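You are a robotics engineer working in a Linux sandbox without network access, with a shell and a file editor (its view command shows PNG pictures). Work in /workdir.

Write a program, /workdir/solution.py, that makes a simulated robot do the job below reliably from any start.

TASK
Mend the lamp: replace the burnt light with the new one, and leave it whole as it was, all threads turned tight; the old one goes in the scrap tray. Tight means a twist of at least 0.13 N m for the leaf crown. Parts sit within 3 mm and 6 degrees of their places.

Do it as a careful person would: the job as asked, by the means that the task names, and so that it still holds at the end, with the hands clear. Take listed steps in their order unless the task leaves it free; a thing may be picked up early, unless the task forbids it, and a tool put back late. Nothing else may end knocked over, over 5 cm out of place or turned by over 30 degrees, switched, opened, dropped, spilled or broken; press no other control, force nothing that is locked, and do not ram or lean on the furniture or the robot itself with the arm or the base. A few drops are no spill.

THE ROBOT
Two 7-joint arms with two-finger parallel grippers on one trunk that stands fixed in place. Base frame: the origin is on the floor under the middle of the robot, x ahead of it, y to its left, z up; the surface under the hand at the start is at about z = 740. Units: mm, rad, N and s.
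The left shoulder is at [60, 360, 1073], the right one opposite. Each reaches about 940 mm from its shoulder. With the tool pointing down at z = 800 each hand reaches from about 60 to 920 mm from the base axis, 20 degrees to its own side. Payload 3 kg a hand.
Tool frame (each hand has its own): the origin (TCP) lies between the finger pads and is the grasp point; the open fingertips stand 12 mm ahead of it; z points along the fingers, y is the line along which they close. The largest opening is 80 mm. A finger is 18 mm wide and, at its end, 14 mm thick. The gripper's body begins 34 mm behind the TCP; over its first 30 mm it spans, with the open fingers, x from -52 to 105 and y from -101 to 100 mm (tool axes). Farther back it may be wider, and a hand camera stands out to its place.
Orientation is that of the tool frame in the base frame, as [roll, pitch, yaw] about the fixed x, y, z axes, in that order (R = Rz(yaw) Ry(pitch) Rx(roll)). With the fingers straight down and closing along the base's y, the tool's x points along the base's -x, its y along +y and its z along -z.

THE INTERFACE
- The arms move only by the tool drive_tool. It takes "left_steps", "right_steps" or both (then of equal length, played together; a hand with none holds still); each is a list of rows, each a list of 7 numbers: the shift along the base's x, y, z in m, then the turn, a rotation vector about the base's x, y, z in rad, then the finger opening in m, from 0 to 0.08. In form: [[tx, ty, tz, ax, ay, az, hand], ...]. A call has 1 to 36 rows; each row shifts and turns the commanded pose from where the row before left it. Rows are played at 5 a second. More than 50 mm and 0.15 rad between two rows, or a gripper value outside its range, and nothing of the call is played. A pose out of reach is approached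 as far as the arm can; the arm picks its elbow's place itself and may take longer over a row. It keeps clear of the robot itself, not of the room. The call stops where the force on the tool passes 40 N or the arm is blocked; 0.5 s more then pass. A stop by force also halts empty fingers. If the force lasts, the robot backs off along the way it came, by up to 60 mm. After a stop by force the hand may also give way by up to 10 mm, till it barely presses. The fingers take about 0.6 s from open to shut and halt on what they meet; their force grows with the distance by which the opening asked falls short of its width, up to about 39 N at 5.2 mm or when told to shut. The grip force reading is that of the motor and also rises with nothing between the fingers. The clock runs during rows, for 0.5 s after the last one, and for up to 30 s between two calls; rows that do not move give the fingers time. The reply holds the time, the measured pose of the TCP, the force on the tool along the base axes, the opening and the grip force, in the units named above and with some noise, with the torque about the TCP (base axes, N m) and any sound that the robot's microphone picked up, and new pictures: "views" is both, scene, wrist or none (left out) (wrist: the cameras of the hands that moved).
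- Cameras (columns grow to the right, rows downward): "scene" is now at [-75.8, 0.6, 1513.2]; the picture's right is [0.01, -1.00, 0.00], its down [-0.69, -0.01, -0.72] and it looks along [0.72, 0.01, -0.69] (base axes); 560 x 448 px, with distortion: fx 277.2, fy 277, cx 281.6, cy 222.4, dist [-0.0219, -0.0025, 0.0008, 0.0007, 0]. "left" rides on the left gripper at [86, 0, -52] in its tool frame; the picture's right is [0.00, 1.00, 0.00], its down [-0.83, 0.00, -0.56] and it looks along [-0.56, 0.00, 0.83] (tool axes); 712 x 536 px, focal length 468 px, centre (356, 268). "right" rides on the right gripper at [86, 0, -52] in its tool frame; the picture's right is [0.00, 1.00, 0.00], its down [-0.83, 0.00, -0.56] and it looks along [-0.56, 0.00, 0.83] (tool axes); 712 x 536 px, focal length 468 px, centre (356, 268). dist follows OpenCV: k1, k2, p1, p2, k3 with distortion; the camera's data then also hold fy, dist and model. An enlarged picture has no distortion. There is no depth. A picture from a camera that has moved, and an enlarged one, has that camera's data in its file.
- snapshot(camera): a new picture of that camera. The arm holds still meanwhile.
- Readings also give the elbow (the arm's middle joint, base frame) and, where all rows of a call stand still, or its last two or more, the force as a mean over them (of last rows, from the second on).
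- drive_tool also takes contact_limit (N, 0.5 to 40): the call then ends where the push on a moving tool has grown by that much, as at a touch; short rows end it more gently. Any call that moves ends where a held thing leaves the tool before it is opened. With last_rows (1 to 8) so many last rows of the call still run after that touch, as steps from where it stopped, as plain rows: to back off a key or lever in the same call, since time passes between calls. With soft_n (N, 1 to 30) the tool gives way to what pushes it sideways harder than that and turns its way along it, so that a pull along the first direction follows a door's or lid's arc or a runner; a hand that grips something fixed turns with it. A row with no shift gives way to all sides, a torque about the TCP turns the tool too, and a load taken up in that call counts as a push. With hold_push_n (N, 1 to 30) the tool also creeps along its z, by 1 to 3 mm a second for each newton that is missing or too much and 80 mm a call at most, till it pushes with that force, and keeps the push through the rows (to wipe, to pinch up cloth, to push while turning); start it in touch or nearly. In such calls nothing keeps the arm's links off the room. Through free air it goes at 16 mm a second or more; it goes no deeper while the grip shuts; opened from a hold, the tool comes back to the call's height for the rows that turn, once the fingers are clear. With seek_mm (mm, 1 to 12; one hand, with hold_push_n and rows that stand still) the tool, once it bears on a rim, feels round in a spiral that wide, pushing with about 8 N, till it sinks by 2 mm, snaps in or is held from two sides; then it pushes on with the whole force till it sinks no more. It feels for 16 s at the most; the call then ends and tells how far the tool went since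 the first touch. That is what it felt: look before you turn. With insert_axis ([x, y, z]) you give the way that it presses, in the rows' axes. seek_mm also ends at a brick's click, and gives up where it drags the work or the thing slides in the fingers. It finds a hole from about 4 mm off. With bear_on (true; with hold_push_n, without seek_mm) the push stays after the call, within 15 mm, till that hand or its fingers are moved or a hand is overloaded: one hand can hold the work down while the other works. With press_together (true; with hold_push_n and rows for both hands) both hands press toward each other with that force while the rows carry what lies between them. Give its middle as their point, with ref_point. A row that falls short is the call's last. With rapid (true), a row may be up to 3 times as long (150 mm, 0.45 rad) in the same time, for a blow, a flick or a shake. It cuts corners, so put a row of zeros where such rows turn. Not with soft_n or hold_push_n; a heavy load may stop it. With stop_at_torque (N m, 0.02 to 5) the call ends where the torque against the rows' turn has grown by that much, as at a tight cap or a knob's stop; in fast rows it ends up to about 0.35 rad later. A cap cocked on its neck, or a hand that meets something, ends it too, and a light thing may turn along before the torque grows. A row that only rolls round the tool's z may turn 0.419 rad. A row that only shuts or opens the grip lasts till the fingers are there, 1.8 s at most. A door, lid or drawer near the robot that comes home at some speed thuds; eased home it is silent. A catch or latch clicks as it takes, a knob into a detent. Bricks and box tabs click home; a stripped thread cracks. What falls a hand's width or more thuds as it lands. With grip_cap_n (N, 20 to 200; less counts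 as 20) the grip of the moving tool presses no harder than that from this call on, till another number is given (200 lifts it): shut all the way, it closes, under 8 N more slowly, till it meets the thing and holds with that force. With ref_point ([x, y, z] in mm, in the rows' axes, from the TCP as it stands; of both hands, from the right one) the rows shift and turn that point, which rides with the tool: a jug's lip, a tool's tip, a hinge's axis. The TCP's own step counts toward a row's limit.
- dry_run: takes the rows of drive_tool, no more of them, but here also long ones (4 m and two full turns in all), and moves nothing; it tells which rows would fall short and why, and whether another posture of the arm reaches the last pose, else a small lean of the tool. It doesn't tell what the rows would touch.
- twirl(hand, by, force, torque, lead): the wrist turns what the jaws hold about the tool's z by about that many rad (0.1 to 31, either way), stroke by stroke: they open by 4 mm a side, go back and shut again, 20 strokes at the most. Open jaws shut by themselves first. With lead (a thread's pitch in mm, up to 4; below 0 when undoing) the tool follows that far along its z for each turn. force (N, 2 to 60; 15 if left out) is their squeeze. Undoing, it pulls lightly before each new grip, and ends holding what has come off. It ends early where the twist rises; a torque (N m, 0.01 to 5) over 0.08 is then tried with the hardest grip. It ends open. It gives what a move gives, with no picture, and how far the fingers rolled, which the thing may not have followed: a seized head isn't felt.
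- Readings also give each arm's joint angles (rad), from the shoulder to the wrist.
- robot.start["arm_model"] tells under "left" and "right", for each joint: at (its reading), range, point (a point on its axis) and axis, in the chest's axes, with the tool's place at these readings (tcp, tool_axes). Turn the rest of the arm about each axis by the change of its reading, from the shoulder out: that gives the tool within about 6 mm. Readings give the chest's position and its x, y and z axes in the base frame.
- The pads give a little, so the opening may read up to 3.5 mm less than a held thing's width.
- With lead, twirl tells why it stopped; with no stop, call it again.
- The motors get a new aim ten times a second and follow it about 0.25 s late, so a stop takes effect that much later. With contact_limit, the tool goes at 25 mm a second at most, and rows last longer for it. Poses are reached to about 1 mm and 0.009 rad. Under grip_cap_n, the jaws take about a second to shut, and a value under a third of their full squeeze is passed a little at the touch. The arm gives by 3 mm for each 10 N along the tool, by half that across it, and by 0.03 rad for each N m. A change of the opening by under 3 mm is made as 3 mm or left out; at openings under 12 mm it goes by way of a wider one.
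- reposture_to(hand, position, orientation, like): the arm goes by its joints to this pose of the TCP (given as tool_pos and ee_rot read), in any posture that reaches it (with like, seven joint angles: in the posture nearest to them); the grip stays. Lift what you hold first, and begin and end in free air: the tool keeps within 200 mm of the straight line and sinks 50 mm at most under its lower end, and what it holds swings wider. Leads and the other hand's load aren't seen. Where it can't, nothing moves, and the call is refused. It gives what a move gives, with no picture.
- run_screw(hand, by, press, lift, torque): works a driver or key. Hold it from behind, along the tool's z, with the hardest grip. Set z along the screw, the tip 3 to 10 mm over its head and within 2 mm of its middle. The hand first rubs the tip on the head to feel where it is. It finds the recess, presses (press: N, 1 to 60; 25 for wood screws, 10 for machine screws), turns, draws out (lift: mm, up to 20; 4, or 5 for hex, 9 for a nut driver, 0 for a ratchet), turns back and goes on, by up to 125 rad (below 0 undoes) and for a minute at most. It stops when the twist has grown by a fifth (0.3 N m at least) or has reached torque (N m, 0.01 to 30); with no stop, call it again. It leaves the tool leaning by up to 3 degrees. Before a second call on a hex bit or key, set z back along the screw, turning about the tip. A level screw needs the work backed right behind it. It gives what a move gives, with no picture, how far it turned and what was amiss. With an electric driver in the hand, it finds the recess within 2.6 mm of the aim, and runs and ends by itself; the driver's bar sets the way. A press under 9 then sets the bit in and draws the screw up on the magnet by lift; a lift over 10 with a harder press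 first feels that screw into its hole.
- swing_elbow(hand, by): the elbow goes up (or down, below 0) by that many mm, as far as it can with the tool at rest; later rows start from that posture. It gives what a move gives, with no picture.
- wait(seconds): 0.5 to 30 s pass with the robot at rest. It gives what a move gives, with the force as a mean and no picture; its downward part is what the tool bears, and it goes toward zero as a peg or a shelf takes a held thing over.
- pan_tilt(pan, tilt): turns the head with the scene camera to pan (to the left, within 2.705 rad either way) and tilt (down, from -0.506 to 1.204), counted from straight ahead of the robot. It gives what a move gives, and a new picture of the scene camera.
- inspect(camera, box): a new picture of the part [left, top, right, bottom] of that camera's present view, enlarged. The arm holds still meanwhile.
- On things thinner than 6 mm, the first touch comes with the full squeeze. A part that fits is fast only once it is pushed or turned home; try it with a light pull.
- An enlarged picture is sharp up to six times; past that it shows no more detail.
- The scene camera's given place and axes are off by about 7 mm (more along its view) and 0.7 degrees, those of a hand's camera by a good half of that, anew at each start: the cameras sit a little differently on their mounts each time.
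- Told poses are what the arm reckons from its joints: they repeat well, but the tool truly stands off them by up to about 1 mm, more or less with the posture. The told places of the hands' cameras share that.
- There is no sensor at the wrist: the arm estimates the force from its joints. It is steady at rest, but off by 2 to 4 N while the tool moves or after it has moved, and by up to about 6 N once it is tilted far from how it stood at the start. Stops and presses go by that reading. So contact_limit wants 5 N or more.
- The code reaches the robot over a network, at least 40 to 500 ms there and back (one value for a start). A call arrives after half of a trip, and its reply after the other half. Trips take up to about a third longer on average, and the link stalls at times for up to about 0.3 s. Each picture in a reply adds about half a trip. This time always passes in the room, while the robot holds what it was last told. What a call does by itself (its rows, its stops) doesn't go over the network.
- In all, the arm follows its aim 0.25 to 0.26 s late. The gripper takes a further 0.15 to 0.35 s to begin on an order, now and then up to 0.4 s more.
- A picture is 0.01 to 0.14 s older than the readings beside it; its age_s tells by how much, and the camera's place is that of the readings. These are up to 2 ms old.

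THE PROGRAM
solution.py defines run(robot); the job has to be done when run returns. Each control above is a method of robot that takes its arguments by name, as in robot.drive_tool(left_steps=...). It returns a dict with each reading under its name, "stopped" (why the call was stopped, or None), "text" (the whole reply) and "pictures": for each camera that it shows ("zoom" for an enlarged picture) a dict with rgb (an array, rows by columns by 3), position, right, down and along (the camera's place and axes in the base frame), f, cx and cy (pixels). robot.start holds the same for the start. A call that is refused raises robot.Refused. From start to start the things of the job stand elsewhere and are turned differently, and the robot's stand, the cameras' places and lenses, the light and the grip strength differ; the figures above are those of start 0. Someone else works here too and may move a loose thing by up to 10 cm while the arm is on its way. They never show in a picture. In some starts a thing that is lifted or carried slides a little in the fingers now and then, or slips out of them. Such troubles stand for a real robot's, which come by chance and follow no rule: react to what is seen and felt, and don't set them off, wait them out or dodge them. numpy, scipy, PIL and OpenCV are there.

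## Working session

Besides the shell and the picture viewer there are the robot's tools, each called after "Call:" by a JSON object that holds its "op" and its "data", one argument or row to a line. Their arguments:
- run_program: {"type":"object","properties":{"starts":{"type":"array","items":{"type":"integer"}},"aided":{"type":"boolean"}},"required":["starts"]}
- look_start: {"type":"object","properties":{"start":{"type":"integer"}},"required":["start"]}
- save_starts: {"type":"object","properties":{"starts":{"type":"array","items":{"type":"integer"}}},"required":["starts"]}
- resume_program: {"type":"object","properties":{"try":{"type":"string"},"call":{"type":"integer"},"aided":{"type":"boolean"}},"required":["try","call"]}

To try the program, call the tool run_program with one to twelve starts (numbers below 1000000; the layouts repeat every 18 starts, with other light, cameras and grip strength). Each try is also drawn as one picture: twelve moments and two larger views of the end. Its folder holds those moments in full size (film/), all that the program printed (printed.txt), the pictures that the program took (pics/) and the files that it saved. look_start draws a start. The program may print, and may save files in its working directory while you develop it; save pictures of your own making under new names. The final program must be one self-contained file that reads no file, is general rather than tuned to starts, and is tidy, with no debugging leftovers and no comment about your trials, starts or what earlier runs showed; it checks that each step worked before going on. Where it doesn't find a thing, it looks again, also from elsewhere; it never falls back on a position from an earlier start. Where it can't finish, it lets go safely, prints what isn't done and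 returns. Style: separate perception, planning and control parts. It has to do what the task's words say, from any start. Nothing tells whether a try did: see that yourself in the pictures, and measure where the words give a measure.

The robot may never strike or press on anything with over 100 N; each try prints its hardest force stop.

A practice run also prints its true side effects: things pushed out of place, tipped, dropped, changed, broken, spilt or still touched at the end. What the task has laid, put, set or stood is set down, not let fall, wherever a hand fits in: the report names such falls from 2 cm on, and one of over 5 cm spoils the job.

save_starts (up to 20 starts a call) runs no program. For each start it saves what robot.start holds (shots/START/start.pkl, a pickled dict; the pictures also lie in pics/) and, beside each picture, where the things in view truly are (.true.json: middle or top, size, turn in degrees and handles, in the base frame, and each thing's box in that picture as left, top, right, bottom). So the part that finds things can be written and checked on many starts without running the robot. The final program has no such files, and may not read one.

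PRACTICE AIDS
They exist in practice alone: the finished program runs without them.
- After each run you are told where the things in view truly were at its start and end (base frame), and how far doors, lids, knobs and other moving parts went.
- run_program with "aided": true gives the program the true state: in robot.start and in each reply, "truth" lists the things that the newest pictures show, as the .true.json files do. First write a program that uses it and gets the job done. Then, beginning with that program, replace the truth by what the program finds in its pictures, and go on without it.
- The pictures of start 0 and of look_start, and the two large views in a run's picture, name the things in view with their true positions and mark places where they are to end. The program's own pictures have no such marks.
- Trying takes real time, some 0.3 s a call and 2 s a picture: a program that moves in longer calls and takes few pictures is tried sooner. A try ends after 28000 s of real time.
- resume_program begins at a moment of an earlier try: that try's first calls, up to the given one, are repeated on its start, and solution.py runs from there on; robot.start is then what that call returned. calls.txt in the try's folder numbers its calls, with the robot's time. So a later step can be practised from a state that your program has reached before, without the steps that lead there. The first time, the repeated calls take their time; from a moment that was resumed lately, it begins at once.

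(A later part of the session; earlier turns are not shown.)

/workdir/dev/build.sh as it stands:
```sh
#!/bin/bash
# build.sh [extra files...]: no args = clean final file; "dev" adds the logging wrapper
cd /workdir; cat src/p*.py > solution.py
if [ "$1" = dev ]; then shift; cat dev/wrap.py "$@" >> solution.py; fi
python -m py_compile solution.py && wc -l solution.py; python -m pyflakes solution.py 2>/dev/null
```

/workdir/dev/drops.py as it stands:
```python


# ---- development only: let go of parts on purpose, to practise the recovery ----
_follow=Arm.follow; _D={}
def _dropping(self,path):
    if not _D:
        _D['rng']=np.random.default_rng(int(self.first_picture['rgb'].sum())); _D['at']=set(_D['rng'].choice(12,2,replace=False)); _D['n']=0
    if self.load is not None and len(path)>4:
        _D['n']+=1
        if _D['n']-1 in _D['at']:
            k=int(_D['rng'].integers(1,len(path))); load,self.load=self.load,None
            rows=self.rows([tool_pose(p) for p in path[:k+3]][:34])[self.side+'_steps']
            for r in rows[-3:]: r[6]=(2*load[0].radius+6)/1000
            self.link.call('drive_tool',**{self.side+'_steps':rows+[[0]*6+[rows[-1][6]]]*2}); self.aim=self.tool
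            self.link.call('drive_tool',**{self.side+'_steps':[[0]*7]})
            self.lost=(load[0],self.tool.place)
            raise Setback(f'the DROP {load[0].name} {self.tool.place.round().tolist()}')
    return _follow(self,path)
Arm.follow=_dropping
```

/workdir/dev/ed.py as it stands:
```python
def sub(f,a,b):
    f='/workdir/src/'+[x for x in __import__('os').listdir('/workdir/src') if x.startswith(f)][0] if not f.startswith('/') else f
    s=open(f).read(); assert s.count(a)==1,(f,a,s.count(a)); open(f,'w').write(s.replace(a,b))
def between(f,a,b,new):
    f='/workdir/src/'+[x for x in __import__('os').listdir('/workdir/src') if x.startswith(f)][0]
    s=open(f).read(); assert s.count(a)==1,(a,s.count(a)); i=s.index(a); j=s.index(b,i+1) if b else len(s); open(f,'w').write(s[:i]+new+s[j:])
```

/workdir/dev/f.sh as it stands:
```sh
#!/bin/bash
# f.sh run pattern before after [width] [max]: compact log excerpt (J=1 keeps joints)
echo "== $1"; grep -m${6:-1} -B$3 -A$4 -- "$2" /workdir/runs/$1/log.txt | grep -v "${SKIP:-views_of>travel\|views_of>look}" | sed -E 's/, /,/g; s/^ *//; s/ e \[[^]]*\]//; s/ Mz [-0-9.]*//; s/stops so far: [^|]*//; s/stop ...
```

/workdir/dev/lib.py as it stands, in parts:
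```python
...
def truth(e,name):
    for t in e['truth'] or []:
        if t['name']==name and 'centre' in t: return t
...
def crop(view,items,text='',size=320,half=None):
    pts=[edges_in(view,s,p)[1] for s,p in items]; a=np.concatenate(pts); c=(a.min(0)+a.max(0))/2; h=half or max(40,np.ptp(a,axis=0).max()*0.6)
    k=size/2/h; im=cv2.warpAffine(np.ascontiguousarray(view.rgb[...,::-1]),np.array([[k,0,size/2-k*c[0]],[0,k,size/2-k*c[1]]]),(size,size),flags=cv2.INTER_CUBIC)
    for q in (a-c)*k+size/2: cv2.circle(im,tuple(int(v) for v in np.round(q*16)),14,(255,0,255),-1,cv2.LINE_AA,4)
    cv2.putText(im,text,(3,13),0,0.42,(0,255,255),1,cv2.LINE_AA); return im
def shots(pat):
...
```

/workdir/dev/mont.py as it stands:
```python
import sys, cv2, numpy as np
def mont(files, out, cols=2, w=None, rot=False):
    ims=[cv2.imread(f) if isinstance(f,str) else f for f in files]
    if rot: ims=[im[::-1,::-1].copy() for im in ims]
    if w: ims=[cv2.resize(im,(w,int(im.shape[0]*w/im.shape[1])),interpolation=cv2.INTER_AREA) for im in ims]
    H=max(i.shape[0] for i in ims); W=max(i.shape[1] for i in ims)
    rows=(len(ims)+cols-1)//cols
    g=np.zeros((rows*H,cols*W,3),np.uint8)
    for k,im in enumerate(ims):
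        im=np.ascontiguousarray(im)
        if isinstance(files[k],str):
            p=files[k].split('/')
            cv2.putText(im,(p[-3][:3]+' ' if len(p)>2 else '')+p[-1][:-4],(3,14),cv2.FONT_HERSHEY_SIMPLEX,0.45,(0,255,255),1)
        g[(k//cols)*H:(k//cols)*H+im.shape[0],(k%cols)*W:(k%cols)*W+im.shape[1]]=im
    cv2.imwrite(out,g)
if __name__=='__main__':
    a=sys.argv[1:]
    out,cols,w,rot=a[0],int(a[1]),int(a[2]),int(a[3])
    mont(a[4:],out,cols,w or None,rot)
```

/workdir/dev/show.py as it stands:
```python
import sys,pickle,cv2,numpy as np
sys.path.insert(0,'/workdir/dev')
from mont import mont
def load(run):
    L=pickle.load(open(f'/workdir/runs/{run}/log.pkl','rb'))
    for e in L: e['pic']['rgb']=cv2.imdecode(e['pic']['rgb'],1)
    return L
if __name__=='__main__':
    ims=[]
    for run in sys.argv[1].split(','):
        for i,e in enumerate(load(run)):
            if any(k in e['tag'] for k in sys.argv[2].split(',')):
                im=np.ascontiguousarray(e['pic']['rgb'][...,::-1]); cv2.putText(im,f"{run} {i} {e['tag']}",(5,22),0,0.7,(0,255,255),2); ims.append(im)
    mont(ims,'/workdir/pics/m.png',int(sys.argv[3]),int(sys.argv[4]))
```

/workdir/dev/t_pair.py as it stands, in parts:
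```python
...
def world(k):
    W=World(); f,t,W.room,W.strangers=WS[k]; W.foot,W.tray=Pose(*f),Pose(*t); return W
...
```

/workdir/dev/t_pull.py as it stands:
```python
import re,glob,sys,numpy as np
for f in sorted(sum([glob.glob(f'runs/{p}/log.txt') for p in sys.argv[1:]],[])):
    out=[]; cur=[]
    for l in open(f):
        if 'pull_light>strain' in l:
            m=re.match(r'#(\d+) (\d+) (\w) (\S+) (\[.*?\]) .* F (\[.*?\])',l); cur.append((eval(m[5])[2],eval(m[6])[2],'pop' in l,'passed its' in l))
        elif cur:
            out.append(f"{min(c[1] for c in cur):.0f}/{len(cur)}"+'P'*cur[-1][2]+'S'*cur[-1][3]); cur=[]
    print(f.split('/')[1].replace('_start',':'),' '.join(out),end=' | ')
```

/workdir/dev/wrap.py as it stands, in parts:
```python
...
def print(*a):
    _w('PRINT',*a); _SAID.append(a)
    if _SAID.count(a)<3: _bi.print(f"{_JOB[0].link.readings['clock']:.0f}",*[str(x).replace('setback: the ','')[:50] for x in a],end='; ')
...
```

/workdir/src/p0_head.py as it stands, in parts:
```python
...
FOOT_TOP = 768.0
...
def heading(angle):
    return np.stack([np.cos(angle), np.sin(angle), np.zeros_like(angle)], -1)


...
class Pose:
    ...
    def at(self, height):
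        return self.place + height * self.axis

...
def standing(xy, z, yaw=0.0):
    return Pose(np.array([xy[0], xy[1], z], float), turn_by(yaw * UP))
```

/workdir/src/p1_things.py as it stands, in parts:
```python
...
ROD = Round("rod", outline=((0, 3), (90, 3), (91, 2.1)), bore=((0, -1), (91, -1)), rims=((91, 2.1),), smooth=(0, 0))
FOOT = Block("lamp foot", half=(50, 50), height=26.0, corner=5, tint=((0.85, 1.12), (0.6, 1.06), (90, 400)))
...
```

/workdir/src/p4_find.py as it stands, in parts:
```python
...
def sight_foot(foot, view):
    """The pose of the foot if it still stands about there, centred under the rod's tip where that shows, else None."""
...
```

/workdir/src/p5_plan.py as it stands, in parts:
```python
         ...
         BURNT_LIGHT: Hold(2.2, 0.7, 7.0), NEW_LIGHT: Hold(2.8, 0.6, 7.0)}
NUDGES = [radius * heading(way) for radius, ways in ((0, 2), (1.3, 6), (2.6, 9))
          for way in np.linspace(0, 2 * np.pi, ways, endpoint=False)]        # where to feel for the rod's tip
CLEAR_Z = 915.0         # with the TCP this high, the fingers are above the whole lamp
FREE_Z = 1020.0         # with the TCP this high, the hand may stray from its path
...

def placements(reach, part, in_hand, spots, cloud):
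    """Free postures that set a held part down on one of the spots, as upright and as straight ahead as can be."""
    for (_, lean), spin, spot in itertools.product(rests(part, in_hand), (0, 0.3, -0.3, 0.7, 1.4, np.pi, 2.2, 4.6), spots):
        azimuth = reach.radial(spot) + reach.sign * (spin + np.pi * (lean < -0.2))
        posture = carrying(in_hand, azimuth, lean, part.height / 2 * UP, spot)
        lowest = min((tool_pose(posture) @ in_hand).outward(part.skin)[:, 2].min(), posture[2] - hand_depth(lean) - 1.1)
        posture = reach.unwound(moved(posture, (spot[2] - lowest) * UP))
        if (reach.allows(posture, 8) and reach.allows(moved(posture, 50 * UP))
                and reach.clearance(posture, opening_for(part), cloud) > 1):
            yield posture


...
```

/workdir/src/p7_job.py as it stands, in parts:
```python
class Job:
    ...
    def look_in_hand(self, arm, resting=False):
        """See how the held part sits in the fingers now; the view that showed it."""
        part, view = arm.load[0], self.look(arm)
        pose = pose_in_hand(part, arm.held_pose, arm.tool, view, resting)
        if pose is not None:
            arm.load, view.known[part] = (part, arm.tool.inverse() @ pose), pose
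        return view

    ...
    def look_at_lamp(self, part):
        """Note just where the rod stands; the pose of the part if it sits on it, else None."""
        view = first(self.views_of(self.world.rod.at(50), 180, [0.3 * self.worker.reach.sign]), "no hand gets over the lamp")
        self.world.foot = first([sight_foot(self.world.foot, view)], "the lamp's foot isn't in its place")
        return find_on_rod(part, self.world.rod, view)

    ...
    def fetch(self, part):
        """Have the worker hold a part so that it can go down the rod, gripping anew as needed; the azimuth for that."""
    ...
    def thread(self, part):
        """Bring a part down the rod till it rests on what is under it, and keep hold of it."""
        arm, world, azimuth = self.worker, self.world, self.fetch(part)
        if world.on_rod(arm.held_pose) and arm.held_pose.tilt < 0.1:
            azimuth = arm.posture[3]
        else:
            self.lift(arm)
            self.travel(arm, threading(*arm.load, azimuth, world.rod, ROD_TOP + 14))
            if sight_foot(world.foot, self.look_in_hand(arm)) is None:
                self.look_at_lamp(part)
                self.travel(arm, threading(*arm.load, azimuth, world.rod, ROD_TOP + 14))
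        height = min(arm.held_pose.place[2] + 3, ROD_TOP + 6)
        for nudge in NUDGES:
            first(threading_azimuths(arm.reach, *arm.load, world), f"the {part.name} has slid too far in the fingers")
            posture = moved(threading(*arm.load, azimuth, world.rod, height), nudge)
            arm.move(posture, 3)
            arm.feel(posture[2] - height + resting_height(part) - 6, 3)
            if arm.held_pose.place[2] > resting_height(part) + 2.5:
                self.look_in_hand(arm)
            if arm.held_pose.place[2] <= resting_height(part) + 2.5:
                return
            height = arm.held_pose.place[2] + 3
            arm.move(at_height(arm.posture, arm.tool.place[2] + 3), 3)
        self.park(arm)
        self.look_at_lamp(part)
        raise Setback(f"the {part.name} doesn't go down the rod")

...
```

```bash
cd /workdir && J=1 SKIP=zzzz dev/f.sh 024_start44 'PIC 84' 3 3 230; J=1 SKIP=zzzz dev/f.sh 024_start44 'PIC 79' 3 3 230;  J=1 SKIP=zzzz dev/f.sh 022_start107 'check_seat>look_at_lamp' 2 2 230 2; python - <<'E'
import sys; sys.path.insert(0,'dev')
from lib import *
ims=[]
for e in shots('024_start44'):
    if e['i'] in (79,84,82):
        v=e['view']; f=sight_foot(e['foot'],v); t=truth(e,'marble lamp foot'); print(e['i'],e['tag'],f and f.place,t and t['centre'],e['mount']*[1,1,1,1000,1000,1000],e['pic'].get('age_s'))
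        if f: ims.append(crop(v,[(FOOT,f),(ROD,standing(f.place,FOOT_TOP))],str(e['i']),size=500))
mont(ims,'pics/m.png',3,500)
E
```

```text
== 024_start44
#495 984 l release>set_opening [632.0,158.3,830.0] -0.34 0.307 F [0.7,-0.6,-0.4] g 75.3  Q [-0.288,0.597,0.55,2.131,-0.946,0.29,-2.457]
#496 988 l check_seat>feel [631.1,158.7,914.8] -0.34 0.307 F [0.3,-1.7,-0.8] g 75.3  Q [-0.48,0.429,0.787,2.19,-0.703,0.412,-2.648]
#498 991 l views_of>travel [577.7,230.3,905.4] -0.25 0.621 F [-0.6,-2.0,-0.6] g 75.3  Q [-0.255,0.269,0.342,2.257,-2.231,-0.031,-1.103]
#499 PIC 84 put_on>check_seat>look_at_lamp>views_of>look
SEE sight_foot lamp foot [631.9,158.6,740.0] tilt 0.0  ERR [-4.1,-0.4] z 740.0 tilt 0 ag [] 0.2s
SEE find_on_rod citrine shade [633.6,157.4,767.1] tilt 0.0  ERR [-3.4,-0.5] z 768.0 tilt 0 ag [0.86] 0.5s
#500 994 l close_in>set_opening [577.9,230.3,905.3] -0.25 0.621 F [-0.4,-1.7,-0.4] g 61.4  Q [-0.253,0.269,0.34,2.257,-2.227,-0.031,-1.105]
== 024_start44
#473 938 l release>set_opening [632.0,157.9,827.7] -0.34 0.591 F [0.6,-1.7,1.7] g 53.3  Q [-0.248,0.63,0.457,2.032,-2.014,0.113,-1.44]
#474 942 l check_seat>feel [631.8,158.4,914.3] -0.34 0.594 F [-0.4,-2.3,0.0] g 53.3  Q [-0.25,0.391,0.442,2.196,-1.419,0.038,-1.958]
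#476 945 l views_of>travel [579.1,229.9,905.7] -0.25 0.62 F [-0.3,-2.3,-0.4] g 53.3  Q [-0.384,0.281,0.464,2.278,-2.136,-0.005,-1.229]
#477 PIC 79 put_on>check_seat>look_at_lamp>views_of>look
SEE sight_foot lamp foot [632.2,157.9,740.0] tilt 0.0  ERR [-3.8,-1.1] z 740.0 tilt 0 ag [] 0.1s
SEE find_on_rod frosted diffuser [632.2,157.5,766.9] tilt 0.0  ERR [-3.8,-1.5] z 768.0 tilt 0 ag [0.76] 0.6s
#478 948 l close_in>set_opening [579.2,230.0,905.7] -0.24 0.62 F [0.0,-0.7,0.4] g 75.3  Q [-0.38,0.278,0.461,2.281,-2.126,-0.002,-1.232]
== 022_start107
#256 372 l check_seat>feel [683.9,109.9,914.3] -0.38 0.588 F [1.8,2.2,-0.3] g 46.2  Q [-0.241,0.557,0.548,2.007,-1.206,0.162,-2.215]
#258 374 l views_of>travel [633.7,185.4,904.7] -0.3 0.614 F [1.0,1.5,0.9] g 46.2  Q [-0.197,0.398,0.332,2.162,-1.656,-0.005,-1.707]
#259 PIC 43 fit_light>check_seat>look_at_lamp>views_of>look
SEE sight_foot lamp foot [686.1,108.8,740.0] tilt 0.0 ag [] 0.1s
SEE find_on_rod new light [685.9,109.5,769.2] tilt 0.0 ag [0.68] 0.1s
--
#282 410 l check_seat>feel [683.9,109.9,914.7] -0.38 0.597 F [0.0,2.3,-0.8] g 52.8  Q [-0.197,0.541,0.492,2.012,-1.192,0.129,-2.206]
#284 411 l views_of>travel [634.7,184.1,905.8] -0.3 0.616 F [1.6,2.6,2.6] g 52.8  Q [-0.131,0.391,0.26,2.157,-1.646,-0.03,-1.703]
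#285 PIC 48 put_on>check_seat>look_at_lamp>views_of>look
SEE sight_foot lamp foot [685.8,108.6,740.0] tilt 0.0 ag [] 0.1s
SEE find_on_rod frosted diffuser [686.0,108.4,767.8] tilt 0.2 ag [0.75] 0.7s
79 put_on check_seat look_at_lamp views_of look [632.19 157.92 739.98] [636.0, 159.0, 800.0] [ 1.73 -0.24 -3.17  0.19  1.03 -6.61] 0.045
82 put_on thread look_in_hand look [635.21 158.71 739.98] [636.0, 159.0, 800.0] [ 1.73 -0.24 -3.17  0.19  1.03 -6.61] 0.02
84 put_on check_seat look_at_lamp views_of look [631.87 158.57 739.98] [636.0, 159.0, 800.0] [ 1.73 -0.24 -3.17  0.19  1.03 -6.61] 0.039
```

View /workdir/pics/m.png

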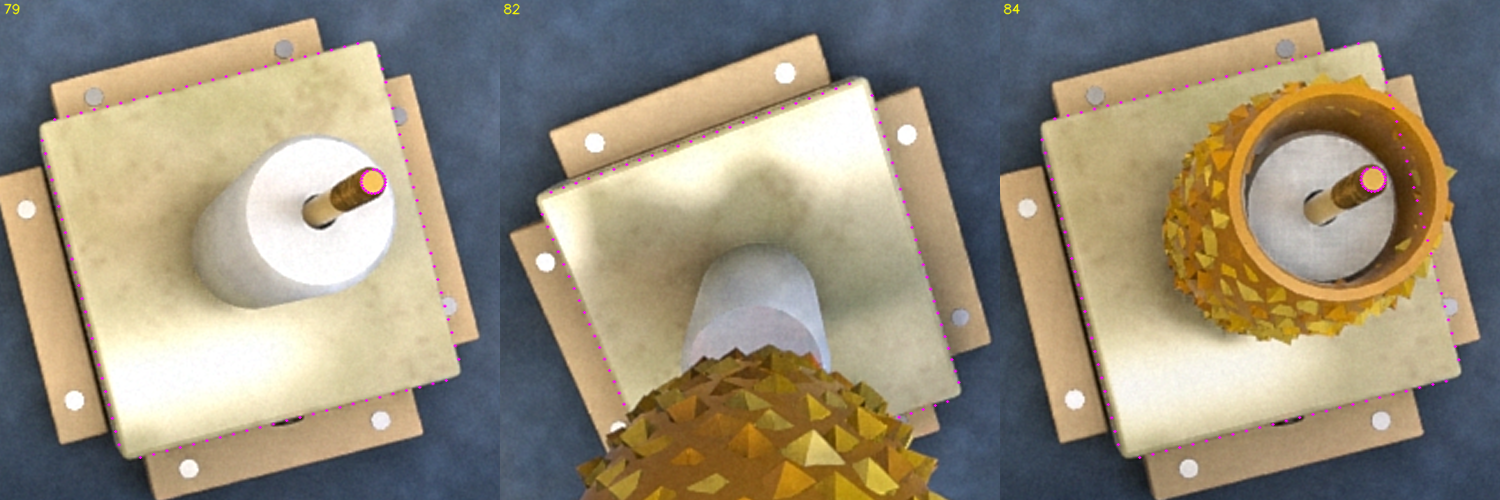

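```bash
cd /workdir && cat > dev/t_thr.py <<'E'
import glob,re,sys,numpy as np,collections
N=collections.defaultdict(list)
for f in sorted(glob.glob(f'/workdir/runs/{sys.argv[1]}/log.txt')):
    tag=None; lamp=thr=None; n=0; part=None
    def flush():
        global n
        if n:
            N[part].append(n)
            d=thr-lamp if thr is not None and lamp is not None else np.zeros(2)
            if part=='leaf crown' and (n>2 or np.hypot(*d)>1.8) or n>3: print(f.split('/')[3],part,n,'thr-lamp',d.round(1))
        n=0
    for l in open(f):
        if ' PIC ' in l: tag=l.split()[-1]
        m=re.search(r'SEE sight_foot lamp foot \[(.*?), (.*?),',l)
        if m:
            p=np.array([float(m[1]),float(m[2])])
            if 'look_at_lamp' in tag: flush(); lamp=p
            elif 'lift>' not in tag: thr=p
        m=re.search(r'SEE pose_in_hand (\w+ \w+)',l)
        if m: part=m[1]
        if re.search(r' \w+>thread ',l): n+=0.5
        if 'release' in l or 'PRINT' in l: n=int(n+0.5); flush()
for k,v in N.items(): print(k,sorted(collections.Counter(v).items()))
E
python dev/t_thr.py '02[01234]*'
```

```text
020_start1 new light 5 thr-lamp [-0.5  0.3]
020_start6 leaf crown 1 thr-lamp [ 0.2 -2.1]
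020_start7 new light 5 thr-lamp [0. 0.]
021_start10 leaf crown 1 thr-lamp [ 0.1 -2.2]
021_start2 citrine shade 4 thr-lamp [0.7 0.4]
021_start4 leaf crown 1 thr-lamp [-0.4 -2.1]
022_start102 new light 5 thr-lamp [0. 0.]
022_start106 leaf crown 1 thr-lamp [-0.1 -2.2]
022_start107 new light 8 thr-lamp [0. 0.]
022_start109 leaf crown 4 thr-lamp [0.4 1.5]
022_start110 leaf crown 1 thr-lamp [ 1.4 -1.5]
022_start111 leaf crown 15 thr-lamp [-2.5 -1.4]
023_start18 leaf crown 1 thr-lamp [ 0.2 -2.3]
023_start20 new light 5 thr-lamp [0. 0.]
023_start20 leaf crown 5 thr-lamp [ 0.1 -1.7]
023_start23 leaf crown 3 thr-lamp [ 0.3 -1.4]
023_start24 leaf crown 2 thr-lamp [ 0.9 -2. ]
024_start22 leaf crown 1 thr-lamp [-0.5 -1.9]
024_start40 leaf crown 1 thr-lamp [-0.1 -2.3]
024_start41 leaf crown 5 thr-lamp [-0.9 -2.1]
024_start42 new light 10 thr-lamp [0. 0.]
024_start42 leaf crown 4 thr-lamp [ 0.5 -1.6]
024_start44 new light 15 thr-lamp [0. 0.]
024_start44 leaf crown 17 thr-lamp [ 3.8 -0.8]
024_start44 leaf crown 17 thr-lamp [3.9 1.6]
024_start44 leaf crown 17 thr-lamp [3.9 1.6]
024_start44 leaf crown 10 thr-lamp [ 3.2 -0.7]
024_start48 leaf crown 1 thr-lamp [ 0.5 -2.1]
new light [(1, 39), (2, 4), (3, 1), (5, 4), (8, 1), (10, 1), (15, 1)]
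frosted diffuser [(1, 43), (2, 8)]
citrine shade [(1, 43), (2, 1), (3, 1), (4, 1)]
brass collar [(1, 48)]
leaf crown [(1, 35), (2, 2), (3, 1), (4, 2), (5, 2), (10, 1), (15, 1), (17, 3)]
```

```bash
cd /workdir && for r in 020_start1 020_start7 023_start20 024_start42 024_start44 022_start102 022_start107; do echo == $r; grep "SEE find_foot" runs/$r/log.txt | cut -c1-100; grep -m1 -A2 "PIC.*fit_light>thread>look_in_hand" runs/$r/log.txt | tail -2| cut -c1-100;  grep -m1 -A1 "PIC.*fit_light>check_seat" runs/$r/log.txt | tail -1| cut -c1-100; done; dev/f.sh 024_start42 'PIC.*fit_light>thread>look_in_hand' 1 30 130
```

```text
== 020_start1
     SEE find_foot lamp foot [634.6, 10.0, 740.0] tilt 0.0  ERR [-0.4, 0.0] z 740.0 tilt 0 ag [] 2.1
     SEE pose_in_hand new light [634.9, 9.6, 872.9] tilt 0.3  ERR [-1.1, 0.6] z 873.0 tilt 0 ag [0.7
     SEE sight_foot lamp foot [634.2, 9.7, 740.0] tilt 0.0  ERR [-0.8, 0.7] z 740.0 tilt 0 ag [] 0.1
     SEE sight_foot lamp foot [634.4, 9.9, 740.0] tilt 0.0  ERR [-0.6, -0.1] z 740.0 tilt 0 ag [] 0.
== 020_start7
     SEE find_foot lamp foot [684.9, 9.0, 740.0] tilt 0.0  ERR [-0.1, -1.0] z 740.0 tilt 0 ag [] 2.2
     SEE pose_in_hand new light [684.6, 8.1, 873.1] tilt 0.2  ERR [-0.3, -0.9] z 873.0 tilt 0 ag [0.
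     SEE sight_foot lamp foot [684.5, 9.8, 740.0] tilt 0.0  ERR [-0.5, -0.2] z 740.0 tilt 0 ag [] 0.
     SEE sight_foot lamp foot [684.6, 9.9, 740.0] tilt 0.0  ERR [-0.4, -0.1] z 740.0 tilt 0 ag [] 0.
== 023_start20
     SEE find_foot lamp foot [685.6, 109.5, 740.0] tilt 0.0  ERR [0.6, -0.5] z 740.0 tilt 0 ag [] 3.
     SEE pose_in_hand new light [686.3, 109.1, 872.7] tilt 0.3  ERR [0.2, 0.1] z 873.0 tilt 0 ag [0.
     SEE sight_foot lamp foot [685.0, 110.2, 740.0] tilt 0.0  ERR [0.0, 0.2] z 740.0 tilt 0 ag [] 0.
     SEE sight_foot lamp foot [685.5, 109.8, 740.0] tilt 0.0  ERR [-0.5, -0.2] z 740.0 tilt 0 ag [] 
== 024_start42
     SEE find_foot lamp foot [635.7, 158.8, 740.0] tilt 0.0  ERR [0.7, -1.2] z 740.0 tilt 0 ag [] 3.
     SEE pose_in_hand new light [635.3, 157.8, 872.4] tilt 0.2  ERR [0.2, -1.2] z 872.0 tilt 0 ag [0
     SEE sight_foot lamp foot [635.4, 159.2, 740.0] tilt 0.0  ERR [-0.6, -0.8] z 740.0 tilt 0 ag [] 
     SEE sight_foot lamp foot [636.1, 158.6, 740.0] tilt 0.0  ERR [0.1, -1.4] z 740.0 tilt 0 ag [] 0
== 024_start44
     SEE find_foot lamp foot [634.9, 159.4, 740.0] tilt 0.0  ERR [-0.1, -0.6] z 740.0 tilt 0 ag [] 2
     SEE pose_in_hand new light [635.4, 159.8, 872.7] tilt 0.2  ERR [-1.5, -1.2] z 873.0 tilt 0 ag [
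     SEE sight_foot lamp foot [633.8, 158.2, 740.0] tilt 0.0  ERR [-1.2, -0.8] z 740.0 tilt 0 ag [] 
     SEE sight_foot lamp foot [633.6, 157.5, 740.0] tilt 0.0  ERR [-2.4, -1.5] z 740.0 tilt 0 ag [] 
== 022_start102
     SEE find_foot lamp foot [735.0, 59.8, 740.0] tilt 0.0 ag [] 2.8s
     SEE pose_in_hand new light [734.9, 59.5, 871.9] tilt 0.2 ag [0.64] 0.5s
     SEE sight_foot lamp foot [734.1, 60.1, 740.0] tilt 0.0 ag [] 0.1s
     SEE sight_foot lamp foot [734.4, 60.2, 740.0] tilt 0.0 ag [] 0.1s
== 022_start107
     SEE find_foot lamp foot [685.3, 109.7, 740.0] tilt 0.0 ag [] 3.7s
     SEE pose_in_hand new light [684.8, 110.0, 872.4] tilt 0.4 ag [0.68] 0.5s
     SEE sight_foot lamp foot [685.1, 109.3, 740.0] tilt 0.0 ag [] 0.1s
     SEE sight_foot lamp foot [686.1, 108.8, 740.0] tilt 0.0 ag [] 0.1s
== 024_start42
#292 526 l thread>travel [633.3,158.6,890.9] -0.33 0.614 F [0.7,-1.1,2.3] g 26.4 
#293 PIC 51 fit_light>thread>look_in_hand>look
SEE pose_in_hand new light [635.3,157.8,872.4] tilt 0.2  ERR [0.2,-1.2] z 872.0 tilt 0 ag [0.73] 0.5s
SEE sight_foot lamp foot [635.4,159.2,740.0] tilt 0.0  ERR [-0.6,-0.8] z 740.0 tilt 0 ag [] 0.1s
#294 528 l fit_light>thread [633.6,159.0,884.1] -0.33 0.614 F [1.1,-1.0,3.0] g 26.4 
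#295 530 l thread>feel [633.2,157.8,877.8] -0.33 0.614 F [0.6,-2.7,2.2] g 26.4 row 5: TOUCHQ [0.257,0.478,-0.08,1.995,-2.056,-0.12
#296 531 l thread>feel [633.6,158.4,877.6] -0.33 0.613 F [-0.5,-0.3,2.3] g 26.4 row 3: TOUCHQ [0.253,0.478,-0.079,1.995,-2.054,-0.
#297 PIC 52 fit_light>thread>look_in_hand>look
SEE pose_in_hand new light [635.4,157.7,859.3] tilt 0.2  ERR [0.4,-0.3] z 859.0 tilt 0 ag [0.73] 0.6s
#298 534 l fit_light>thread [633.2,158.6,880.4] -0.33 0.613 F [0.4,0.0,0.9] g 26.4 
#299 534 l fit_light>thread [633.2,158.4,880.5] -0.33 0.614 F [0.0,-1.1,0.4] g 26.4 
#300 536 l thread>feel [633.4,158.4,877.7] -0.33 0.612 F [0.7,-1.1,1.6] g 26.4 row 3: TOUCHQ [0.251,0.478,-0.077,1.997,-2.053,-0.1
#301 538 l thread>feel [633.4,158.6,877.4] -0.33 0.614 F [-1.4,-0.5,1.9] g 26.4 row 3: TOUCHQ [0.243,0.478,-0.068,1.997,-2.054,-0.
#302 PIC 53 fit_light>thread>look_in_hand>look
SEE pose_in_hand new light [635.2,157.8,858.7] tilt 0.1  ERR [0.2,-1.2] z 859.0 tilt 0 ag [0.75] 0.6s
#303 540 l fit_light>thread [633.3,158.9,880.7] -0.33 0.614 F [0.8,-1.8,1.0] g 26.4 
#304 541 l fit_light>thread [634.5,158.7,880.7] -0.33 0.614 F [0.8,-1.7,0.3] g 26.4 
#305 542 l thread>feel [635.2,158.5,877.7] -0.33 0.614 F [0.2,-1.4,2.2] g 26.4 row 3: TOUCHQ [0.257,0.482,-0.084,1.991,-2.04,-0.13
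#306 544 l thread>feel [635.1,158.5,877.7] -0.33 0.618 F [0.2,-2.3,2.9] g 26.4 row 3: TOUCHQ [0.236,0.48,-0.059,1.993,-2.053,-0.11
#307 PIC 54 fit_light>thread>look_in_hand>look
SEE pose_in_hand new light [637.0,157.9,859.0] tilt 0.3  ERR [-0.0,-1.1] z 859.0 tilt 0 ag [0.72] 0.5s
#308 546 l fit_light>thread [635.2,158.5,880.4] -0.33 0.618 F [0.4,-0.7,0.3] g 26.4 
#309 547 l fit_light>thread [634.4,159.5,880.7] -0.33 0.618 F [-0.2,-2.4,1.7] g 26.4 
#310 548 l thread>feel [634.5,159.5,876.9] -0.33 0.618 F [0.5,-0.9,2.3] g 26.4 row 4: TOUCHQ [0.22,0.478,-0.044,1.995,-2.061,-0.11
#311 550 l thread>feel [634.5,159.5,876.9] -0.33 0.618 F [-0.2,-2.1,1.9] g 26.4 row 3: TOUCHQ [0.218,0.478,-0.042,1.997,-2.061,-0.
#312 PIC 55 fit_light>thread>look_in_hand>look
SEE pose_in_hand new light [636.4,158.8,858.2] tilt 0.3  ERR [-0.6,-1.2] z 858.0 tilt 1 ag [0.77] 0.5s
#313 552 l fit_light>thread [633.7,159.8,879.4] -0.33 0.618 F [-0.1,-0.8,0.6] g 26.4 
#314 553 l fit_light>thread [632.9,159.8,879.4] -0.33 0.616 F [0.1,-1.7,2.7] g 26.4 
#315 556 l thread>feel [632.9,159.6,863.5] -0.33 0.618 F [1.5,-1.2,2.6] g 26.4 row 8: TOUCHQ [0.131,0.504,0.061,1.99,-2.136,-0.068
#316 557 l thread>feel [632.9,159.6,863.5] -0.33 0.618 F [0.6,-1.6,3.7] g 26.4 row 3: TOUCHQ [0.131,0.504,0.061,1.991,-2.135,-0.06
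#317 PIC 56 fit_light>thread>look_in_hand>look
```

```bash
cd /workdir/dev && python - <<'E'
from ed import *
between('p5','NUDGES = [','CLEAR_Z =','')
sub('p5','''def placements(reach''','''def nudges(hint):
    """The shifts at which to feel for the rod's tip: ring by ring, beginning on the side that is hinted at."""
    shifts = [radius * heading(way) for radius, ways in ((0, 2), (1.3, 6), (2.6, 9), (3.9, 13))
              for way in np.linspace(0, 2 * np.pi, ways, endpoint=False)]
    return sorted(shifts, key=lambda shift: np.linalg.norm(shift - 0.3 * hint))


def placements(reach''')
sub('p7','''        arm, world, azimuth = self.worker, self.world, self.fetch(part)
        if world.on_rod''','''        arm, world, azimuth, foot = self.worker, self.world, self.fetch(part), None
        if world.on_rod''')
sub('p7','''            if sight_foot(world.foot, self.look_in_hand(arm)) is None:
                self.look_at_lamp(part)''','''            foot = sight_foot(world.foot, self.look_in_hand(arm))
            if foot is None:
                self.look_at_lamp(part)''')
sub('p7','for nudge in NUDGES:','for nudge in nudges((foot or world.foot).place - world.foot.place):')
E
cd /workdir && dev/build.sh dev
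```

```text
1983 solution.py
```

Call:
{"op": "run_program", "data": {
  "starts": [126,127,129,130,131,133,137,138,139,140,141,143],
  "aided": true
}}

```text
start 126: the program ran to its end; ended at 613 s after 353 calls; force stops 0; side effects: none; picture: runs/025_start126/film.png
truly, at the start (base frame, mm): citrine shade middle [735.0, 210.0, 804.0], turned -90.0 degrees; brass collar middle [735.0, 210.0, 842.0], turned -90.0 degrees; new light middle [622.0, 158.0, 748.0], turned 0.0 degrees; leaf crown middle [735.0, 210.0, 871.0], turned -90.0 degrees; scrap tray top [725.0, -40.0, 744.0], turned -90.0 degrees; scrap tray middle [725.0, -40.0, 751.0], turned -90.0 degrees; marble lamp foot middle [735.0, 210.0, 800.0], turned -90.0 degrees
truly, at the end (base frame, mm): citrine shade middle [736.0, 210.0, 804.0], turned -89.0 degrees; brass collar middle [736.0, 210.0, 842.0], turned -88.0 degrees; leaf crown middle [735.0, 210.0, 871.0], turned 22.0 degrees; burnt light middle [726.0, -40.0, 752.0], turned -29.0 degrees; scrap tray top [725.0, -40.0, 744.0], turned -90.0 degrees
609 done: the lamp is mended;

start 127: the program ran to its end; ended at 615 s after 352 calls; force stops 0; side effects: none; picture: runs/025_start127/film.png
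truly, at the start (base frame, mm): citrine shade middle [635.0, 10.0, 804.0], turned -90.0 degrees; brass collar middle [635.0, 10.0, 842.0], turned -90.0 degrees; new light middle [669.0, -133.0, 748.0], turned 95.0 degrees; leaf crown middle [635.0, 10.0, 871.0], turned -90.0 degrees; scrap tray top [625.0, -240.0, 744.0], turned -90.0 degrees; scrap tray middle [625.0, -240.0, 751.0], turned -90.0 degrees; marble lamp foot middle [635.0, 10.0, 800.0], turned -90.0 degrees
truly, at the end (base frame, mm): citrine shade middle [636.0, 9.0, 804.0], turned -89.0 degrees; brass collar middle [635.0, 9.0, 842.0], turned -89.0 degrees; leaf crown middle [635.0, 10.0, 871.0], turned 22.0 degrees; burnt light middle [626.0, -242.0, 752.0], turned -82.0 degrees; scrap tray top [625.0, -241.0, 744.0], turned -90.0 degrees
609 done: the lamp is mended;

start 129: the program ran to its end; ended at 743 s after 414 calls; force stops 0; side effects: none; picture: runs/025_start129/film.png
truly, at the start (base frame, mm): citrine shade middle [785.0, 10.0, 804.0], turned -90.0 degrees; brass collar middle [785.0, 10.0, 842.0], turned -90.0 degrees; new light middle [649.0, -52.0, 748.0], turned 151.0 degrees; leaf crown middle [785.0, 10.0, 871.0], turned -90.0 degrees; scrap tray top [761.0, -230.0, 744.0], turned -56.0 degrees; scrap tray middle [761.0, -230.0, 751.0], turned -56.0 degrees; marble lamp foot middle [785.0, 10.0, 800.0], turned -90.0 degrees
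truly, at the end (base frame, mm): citrine shade middle [785.0, 9.0, 804.0], turned -91.0 degrees; brass collar middle [785.0, 9.0, 842.0], turned -90.0 degrees; leaf crown middle [785.0, 10.0, 871.0], turned 11.0 degrees; burnt light middle [762.0, -232.0, 752.0], turned -18.0 degrees; scrap tray top [761.0, -230.0, 744.0], turned -56.0 degrees
737 done: the lamp is mended;

start 130: the program ran to its end; ended at 703 s after 353 calls; force stops 0; side effects: none; picture: runs/025_start130/film.png
truly, at the start (base frame, mm): citrine shade middle [785.0, 160.0, 804.0], turned -90.0 degrees; brass collar middle [785.0, 160.0, 842.0], turned -90.0 degrees; new light middle [645.0, 48.0, 748.0], turned 108.0 degrees; leaf crown middle [785.0, 160.0, 871.0], turned -90.0 degrees; scrap tray top [775.0, -90.0, 744.0], turned -90.0 degrees
truly, at the end (base frame, mm): citrine shade middle [786.0, 160.0, 804.0], turned -90.0 degrees; brass collar middle [785.0, 159.0, 842.0], turned -92.0 degrees; leaf crown middle [785.0, 160.0, 871.0], turned 19.0 degrees; burnt light middle [775.0, -91.0, 752.0], turned -26.0 degrees; scrap tray top [775.0, -91.0, 744.0], turned -90.0 degrees
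697 done: the lamp is mended;

start 131: the program ran to its end; ended at 595 s after 352 calls; force stops 0; side effects: none; picture: runs/025_start131/film.png
truly, at the start (base frame, mm): citrine shade middle [735.0, 110.0, 804.0], turned -90.0 degrees; brass collar middle [735.0, 110.0, 842.0], turned -90.0 degrees; new light middle [754.0, -18.0, 748.0], turned 24.0 degrees; leaf crown middle [735.0, 110.0, 871.0], turned -90.0 degrees; scrap tray top [725.0, -140.0, 744.0], turned -90.0 degrees; scrap tray middle [725.0, -140.0, 751.0], turned -90.0 degrees; marble lamp foot middle [735.0, 110.0, 800.0], turned -90.0 degrees
truly, at the end (base frame, mm): citrine shade middle [734.0, 111.0, 804.0], turned -90.0 degrees; brass collar middle [735.0, 110.0, 842.0], turned -89.0 degrees; leaf crown middle [735.0, 110.0, 871.0], turned 23.0 degrees; burnt light middle [724.0, -140.0, 752.0], turned -8.0 degrees; scrap tray top [725.0, -140.0, 744.0], turned -90.0 degrees
590 done: the lamp is mended;

start 133: the program ran to its end; ended at 795 s after 408 calls; force stops 0; side effects: none; picture: runs/025_start133/film.png
truly, at the start (base frame, mm): citrine shade middle [685.0, 10.0, 804.0], turned -90.0 degrees; brass collar middle [685.0, 10.0, 842.0], turned -90.0 degrees; new light middle [596.0, 124.0, 748.0], turned -78.0 degrees; leaf crown middle [685.0, 10.0, 871.0], turned -90.0 degrees; scrap tray top [675.0, -240.0, 744.0], turned -90.0 degrees; scrap tray middle [675.0, -240.0, 751.0], turned -90.0 degrees; marble lamp foot middle [685.0, 10.0, 800.0], turned -90.0 degrees; pineapple lamp leaflet middle [942.0, 84.0, 873.0], turned -80.0 degrees
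truly, at the end (base frame, mm): citrine shade middle [686.0, 10.0, 804.0], turned -89.0 degrees; brass collar middle [685.0, 9.0, 842.0], turned -89.0 degrees; leaf crown middle [685.0, 10.0, 871.0], turned 21.0 degrees; burnt light middle [676.0, -240.0, 752.0], turned -79.0 degrees; scrap tray top [675.0, -241.0, 744.0], turned -90.0 degrees
453 frosted diffuser isn't where it was; 788 done: the lamp is mended;

start 137: the program ran to its end; ended at 642 s after 378 calls; force stops 0; side effects: none; picture: runs/025_start137/film.png
truly, at the start (base frame, mm): citrine shade middle [785.0, 10.0, 804.0], turned -90.0 degrees; brass collar middle [785.0, 10.0, 842.0], turned -90.0 degrees; new light middle [654.0, -220.0, 748.0], turned -146.0 degrees; leaf crown middle [785.0, 10.0, 871.0], turned -90.0 degrees; scrap tray top [807.0, -127.0, 744.0], turned -109.0 degrees
truly, at the end (base frame, mm): citrine shade middle [784.0, 10.0, 804.0], turned -92.0 degrees; brass collar middle [784.0, 10.0, 842.0], turned -92.0 degrees; leaf crown middle [785.0, 10.0, 871.0], turned 16.0 degrees; burnt light middle [798.0, -124.0, 752.0], turned -22.0 degrees; scrap tray top [808.0, -128.0, 744.0], turned -109.0 degrees
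392 citrine shade isn't where it was; 637 done: the lamp is mended;

start 138: the program ran to its end; ended at 613 s after 369 calls; force stops 0; side effects: none; picture: runs/025_start138/film.png
truly, at the start (base frame, mm): citrine shade middle [735.0, 60.0, 804.0], turned -90.0 degrees; brass collar middle [735.0, 60.0, 842.0], turned -90.0 degrees; new light middle [714.0, -68.0, 748.0], turned -120.0 degrees; leaf crown middle [735.0, 60.0, 871.0], turned -90.0 degrees; scrap tray top [669.0, -157.0, 744.0], turned -1.0 degrees; marble lamp foot middle [735.0, 60.0, 800.0], turned -90.0 degrees; scrap tray middle [669.0, -157.0, 751.0], turned -1.0 degrees
truly, at the end (base frame, mm): citrine shade middle [735.0, 61.0, 804.0], turned -90.0 degrees; brass collar middle [735.0, 60.0, 842.0], turned -90.0 degrees; leaf crown middle [735.0, 60.0, 871.0], turned 14.0 degrees; burnt light middle [671.0, -157.0, 752.0], turned -26.0 degrees; scrap tray top [670.0, -158.0, 744.0], turned -1.0 degrees
305 new light isn't where it was; 608 done: the lamp is mended;

start 139: the program ran to its end; ended at 877 s after 415 calls; force stops 0; side effects: none; picture: runs/025_start139/film.png
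truly, at the start (base frame, mm): citrine shade middle [635.0, 160.0, 804.0], turned -90.0 degrees; brass collar middle [635.0, 160.0, 842.0], turned -90.0 degrees; new light middle [687.0, 60.0, 748.0], turned 112.0 degrees; leaf crown middle [635.0, 160.0, 871.0], turned -90.0 degrees; scrap tray top [508.0, 22.0, 744.0], turned 142.0 degrees; scrap tray middle [508.0, 22.0, 751.0], turned 142.0 degrees; marble lamp foot middle [635.0, 160.0, 800.0], turned -90.0 degrees
truly, at the end (base frame, mm): citrine shade middle [636.0, 159.0, 804.0], turned -90.0 degrees; brass collar middle [635.0, 159.0, 842.0], turned -90.0 degrees; leaf crown middle [635.0, 160.0, 871.0], turned -12.0 degrees; burnt light middle [507.0, 22.0, 752.0], turned 47.0 degrees; scrap tray top [508.0, 22.0, 744.0], turned 142.0 degrees
627 leaf crown isn't where it was; 870 done: the lamp is mended;

start 140: the program ran to its end; ended at 659 s after 414 calls; force stops 0; side effects: none; picture: runs/025_start140/film.png
truly, at the start (base frame, mm): citrine shade middle [785.0, 60.0, 804.0], turned -90.0 degrees; brass collar middle [785.0, 60.0, 842.0], turned -90.0 degrees; new light middle [659.0, -77.0, 748.0], turned 96.0 degrees; leaf crown middle [785.0, 60.0, 871.0], turned -90.0 degrees; scrap tray top [775.0, -190.0, 744.0], turned -90.0 degrees; marble lamp foot middle [785.0, 60.0, 800.0], turned -90.0 degrees; scrap tray middle [775.0, -190.0, 751.0], turned -90.0 degrees
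truly, at the end (base frame, mm): citrine shade middle [785.0, 60.0, 804.0], turned -92.0 degrees; brass collar middle [785.0, 60.0, 842.0], turned -91.0 degrees; leaf crown middle [785.0, 60.0, 871.0], turned 15.0 degrees; burnt light middle [772.0, -190.0, 752.0], turned -29.0 degrees; scrap tray top [775.0, -190.0, 744.0], turned -90.0 degrees
653 done: the lamp is mended;

start 141: the program ran to its end; ended at 676 s after 410 calls; force stops 0; side effects: none; picture: runs/025_start141/film.png
truly, at the start (base frame, mm): citrine shade middle [785.0, 160.0, 804.0], turned -90.0 degrees; brass collar middle [785.0, 160.0, 842.0], turned -90.0 degrees; new light middle [656.0, 30.0, 748.0], turned 108.0 degrees; leaf crown middle [785.0, 160.0, 871.0], turned -90.0 degrees; scrap tray top [824.0, -50.0, 744.0], turned 124.0 degrees; scrap tray middle [824.0, -50.0, 751.0], turned 124.0 degrees; marble lamp foot middle [785.0, 160.0, 800.0], turned -90.0 degrees
truly, at the end (base frame, mm): citrine shade middle [785.0, 160.0, 804.0], turned -89.0 degrees; brass collar middle [784.0, 159.0, 842.0], turned -90.0 degrees; leaf crown middle [785.0, 160.0, 871.0], turned 179.0 degrees; burnt light middle [823.0, -52.0, 752.0], turned -22.0 degrees; scrap tray top [826.0, -51.0, 744.0], turned 124.0 degrees
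465 leaf crown slipped out of the hand; 670 done: the lamp is mended;

start 143: the program ran to its end; ended at 635 s after 360 calls; force stops 0; side effects: none; picture: runs/025_start143/film.png
truly, at the start (base frame, mm): citrine shade middle [685.0, 110.0, 804.0], turned -90.0 degrees; brass collar middle [685.0, 110.0, 842.0], turned -90.0 degrees; new light middle [667.0, -126.0, 748.0], turned -78.0 degrees; leaf crown middle [685.0, 110.0, 871.0], turned -90.0 degrees; scrap tray top [750.0, -18.0, 744.0], turned -11.0 degrees; marble lamp foot middle [685.0, 110.0, 800.0], turned -90.0 degrees; scrap tray middle [750.0, -18.0, 751.0], turned -11.0 degrees
truly, at the end (base frame, mm): citrine shade middle [685.0, 110.0, 804.0], turned -91.0 degrees; brass collar middle [685.0, 110.0, 842.0], turned -91.0 degrees; leaf crown middle [685.0, 110.0, 871.0], turned 13.0 degrees; burnt light middle [743.0, -17.0, 752.0], turned 58.0 degrees; scrap tray top [750.0, -18.0, 744.0], turned -11.0 degrees
630 done: the lamp is mended;
```

```bash
cd /workdir && python dev/t_pull.py '025*'; dev/f.sh 025_start141 'slipped out' 10 12 170; grep -h "slipped out" runs/0[12]*/log.txt | sort | uniq -c; python dev/t_thr.py '025*'
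```

```text
025:126 -11/6P | 025:127 -9/3P | 025:129 -15/5P | 025:130 -8/4P | 025:131 -11/5P | 025:133 -10/4P | 025:137  | 025:138 -10/6P | 025:139 -10/4P | 025:140 -10/5P | 025:141 -12/6P | 025:143 -12/5P | == 025_start141
#310 456 l close_in>travel [705.4,308.3,806.8] -0.08 -0.003 F [0.7,-0.8,1.0] g 43.7 
#311 PIC 52 screw_on>thread>fetch>pick>close_in>look
SEE find_again leaf crown [705.4,308.1,740.2] tilt 0.0  ERR [-0.6,0.1] z 740.0 tilt 0 ag [0.46] 0.0s
#312 457 l pick>close_in [705.6,308.0,807.1] -0.08 -0.002 F [0.8,-1.0,0.8] g 43.7 
#313 459 l close_in>feel [705.3,307.7,756.9] -0.08 -0.003 F [-1.0,-0.6,1.0] g 43.7 
#314 461 l grasp>set_opening [705.3,307.8,756.9] -0.08 -0.002 F [-1.1,-0.6,1.1] g 25.7 
#315 PIC 53 screw_on>thread>fetch>pick>look_in_hand>look
SEE pose_in_hand leaf crown [705.5,307.9,740.2] tilt 0.1  ERR [-0.5,-0.0] z 740.0 tilt 0 ag [0.42] 0.2s
#316 463 l thread>lift [705.4,307.7,801.9] -0.08 -0.002 F [-0.1,-1.0,-0.2] g 25.7 
#318 465 l thread>travel [718.2,284.3,826.4] 0.65 -0.003 F [1.0,-1.9,1.2] g 0.0 row 6: the held thing left the toolQ [-0.236,0.719,0.389,1.742,-0.375,0.761,-2.15] [325.0,
PRINT setback: the leaf crown slipped out of the hand
#319 466 l recover>set_opening [718.2,284.2,826.7] 0.65 -0.002 F [-0.2,-1.8,1.3] g 30.0 
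#320 470 l recover>feel [718.4,284.4,915.3] 0.65 -0.004 F [0.0,0.6,-0.6] g 30.0 
SEE find_part leaf crown [713.5,276.0,753.9] tilt 89.2  ERR [0.1,0.5] z 736.0 tilt 89 ag [0.76] 0.3s
SEE find_part leaf crown [713.9,275.4,753.7] tilt 88.8  ERR [0.2,-0.1] z 736.0 tilt 89 ag [0.54] 3.8s
#330 482 l close_in>set_opening [646.7,327.2,837.2] -0.05 0.621 F [0.5,-1.5,2.3] g 43.9 
#332 490 l close_in>travel [709.5,260.9,837.7] -1.85 -0.347 F [0.3,-0.9,1.4] g 43.9 
      7 PRINT setback: the brass collar slipped out of the hand
      1 PRINT setback: the burnt light slipped out of the hand
      9 PRINT setback: the citrine shade slipped out of the hand
      2 PRINT setback: the frosted diffuser slipped out of the hand
      4 PRINT setback: the leaf crown slipped out of the hand
025_start129 leaf crown 3 thr-lamp [-1.2  1.2]
025_start130 leaf crown 1 thr-lamp [-0.3 -1.8]
025_start139 leaf crown 1 thr-lamp [ 0.  -1.9]
025_start143 leaf crown 3 thr-lamp [-0.1  0.8]
new light [(1, 11), (2, 1)]
frosted diffuser [(1, 11), (2, 1)]
citrine shade [(1, 12)]
brass collar [(1, 12)]
leaf crown [(1, 9), (2, 1), (3, 2)]
```

```bash
cd /workdir && dev/f.sh 025_start137 'bear_down' 8 8 170; cat dev/t_pull.py
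```

```text
== 025_start137
#161 239 l pull_light>close_in [785.9,12.4,884.6] -1.76 0.719 F [0.4,0.5,-0.3] g 45.8 
#162 244 l close_in>feel [785.9,13.1,785.5] -1.76 0.719 F [0.1,0.3,1.2] g 45.8 
#163 245 l close_in>centre [786.8,11.3,785.1] -1.76 0.719 F [-1.1,-0.2,1.5] g 45.8 
#164 246 l close_in>centre [785.8,12.4,785.3] -1.76 0.721 F [0.6,-1.3,1.3] g 45.8 
#165 247 l grasp>set_opening [785.8,12.4,785.2] -1.76 0.721 F [2.3,-1.5,1.3] g 26.0 
#167 255 r pick>pull_light [733.6,-17.7,790.8] 1.45 0.801 F [0.0,-0.4,1.0] g 80.0 
#168 257 r pull_light>feel [734.3,-17.8,783.1] 1.45 0.803 F [1.0,-0.7,2.4] g 80.0 row 8: TOUCHQ [0.236,0.976,0.195,1.45,1.079,0.632,1.134] [354.9,-272.9,1183.0]
#169 259 r pull_light>feel [733.8,-17.9,783.0] 1.45 0.803 F [0.7,-0.3,1.7] g 80.0 row 4: TOUCHQ [0.234,0.974,0.199,1.454,1.082,0.627,1.126] [355.0,-273.2,1184.1]
#170 262 r pull_light>bear_down [737.2,-16.6,781.5] 1.45 0.811 F [0.6,-0.9,23.4] g 80.0 right_still pressing with: 24 | heard: pop
#171 263 l pull_light>tug [785.3,12.1,791.3] -1.76 0.719 F [-0.9,0.2,0.1] g 26.0 right_still pressing with: 24
#172 264 r pull_light>rise_off [735.8,-16.8,782.2] 1.45 0.808 F [0.8,-1.0,16.8] g 80.0 
#173 265 r pull_light>rise_off [734.8,-17.7,782.9] 1.45 0.805 F [0.7,-0.4,8.5] g 80.0 
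#174 266 r pull_light>rise_off [733.1,-18.0,783.6] 1.45 0.801 F [0.9,-0.5,-0.1] g 80.0 
#175 267 r pull_light>rise_off [733.0,-18.0,789.7] 1.45 0.803 F [0.2,-0.4,-0.6] g 80.0 
#176 269 r pick>pull_light [724.5,-87.0,850.1] 1.45 0.803 F [-0.3,0.3,0.2] g 80.0 
#178 276 r go_home>travel [400.3,-499.4,1090.0] -1.2 0.0 F [0.5,0.6,-0.4] g 80.0 
#179 277 l scrap>lift [785.9,12.5,791.8] -1.76 0.719 F [-0.2,-1.0,0.2] g 26.0 
import re,glob,sys,numpy as np
for f in sorted(sum([glob.glob(f'runs/{p}/log.txt') for p in sys.argv[1:]],[])):
    out=[]; cur=[]
    for l in open(f):
        if 'pull_light>strain' in l:
            m=re.match(r'#(\d+) (\d+) (\w) (\S+) (\[.*?\]) .* F (\[.*?\])',l); cur.append((eval(m[5])[2],eval(m[6])[2],'pop' in l,'passed its' in l))
        elif cur:
            out.append(f"{min(c[1] for c in cur):.0f}/{len(cur)}"+'P'*cur[-1][2]+'S'*cur[-1][3]); cur=[]
    print(f.split('/')[1].replace('_start',':'),' '.join(out),end=' | ')
```

```bash
cd /workdir && cp -r src backup/src_025b && dev/build.sh dev dev/drops.py
```

```text
2002 solution.py
```

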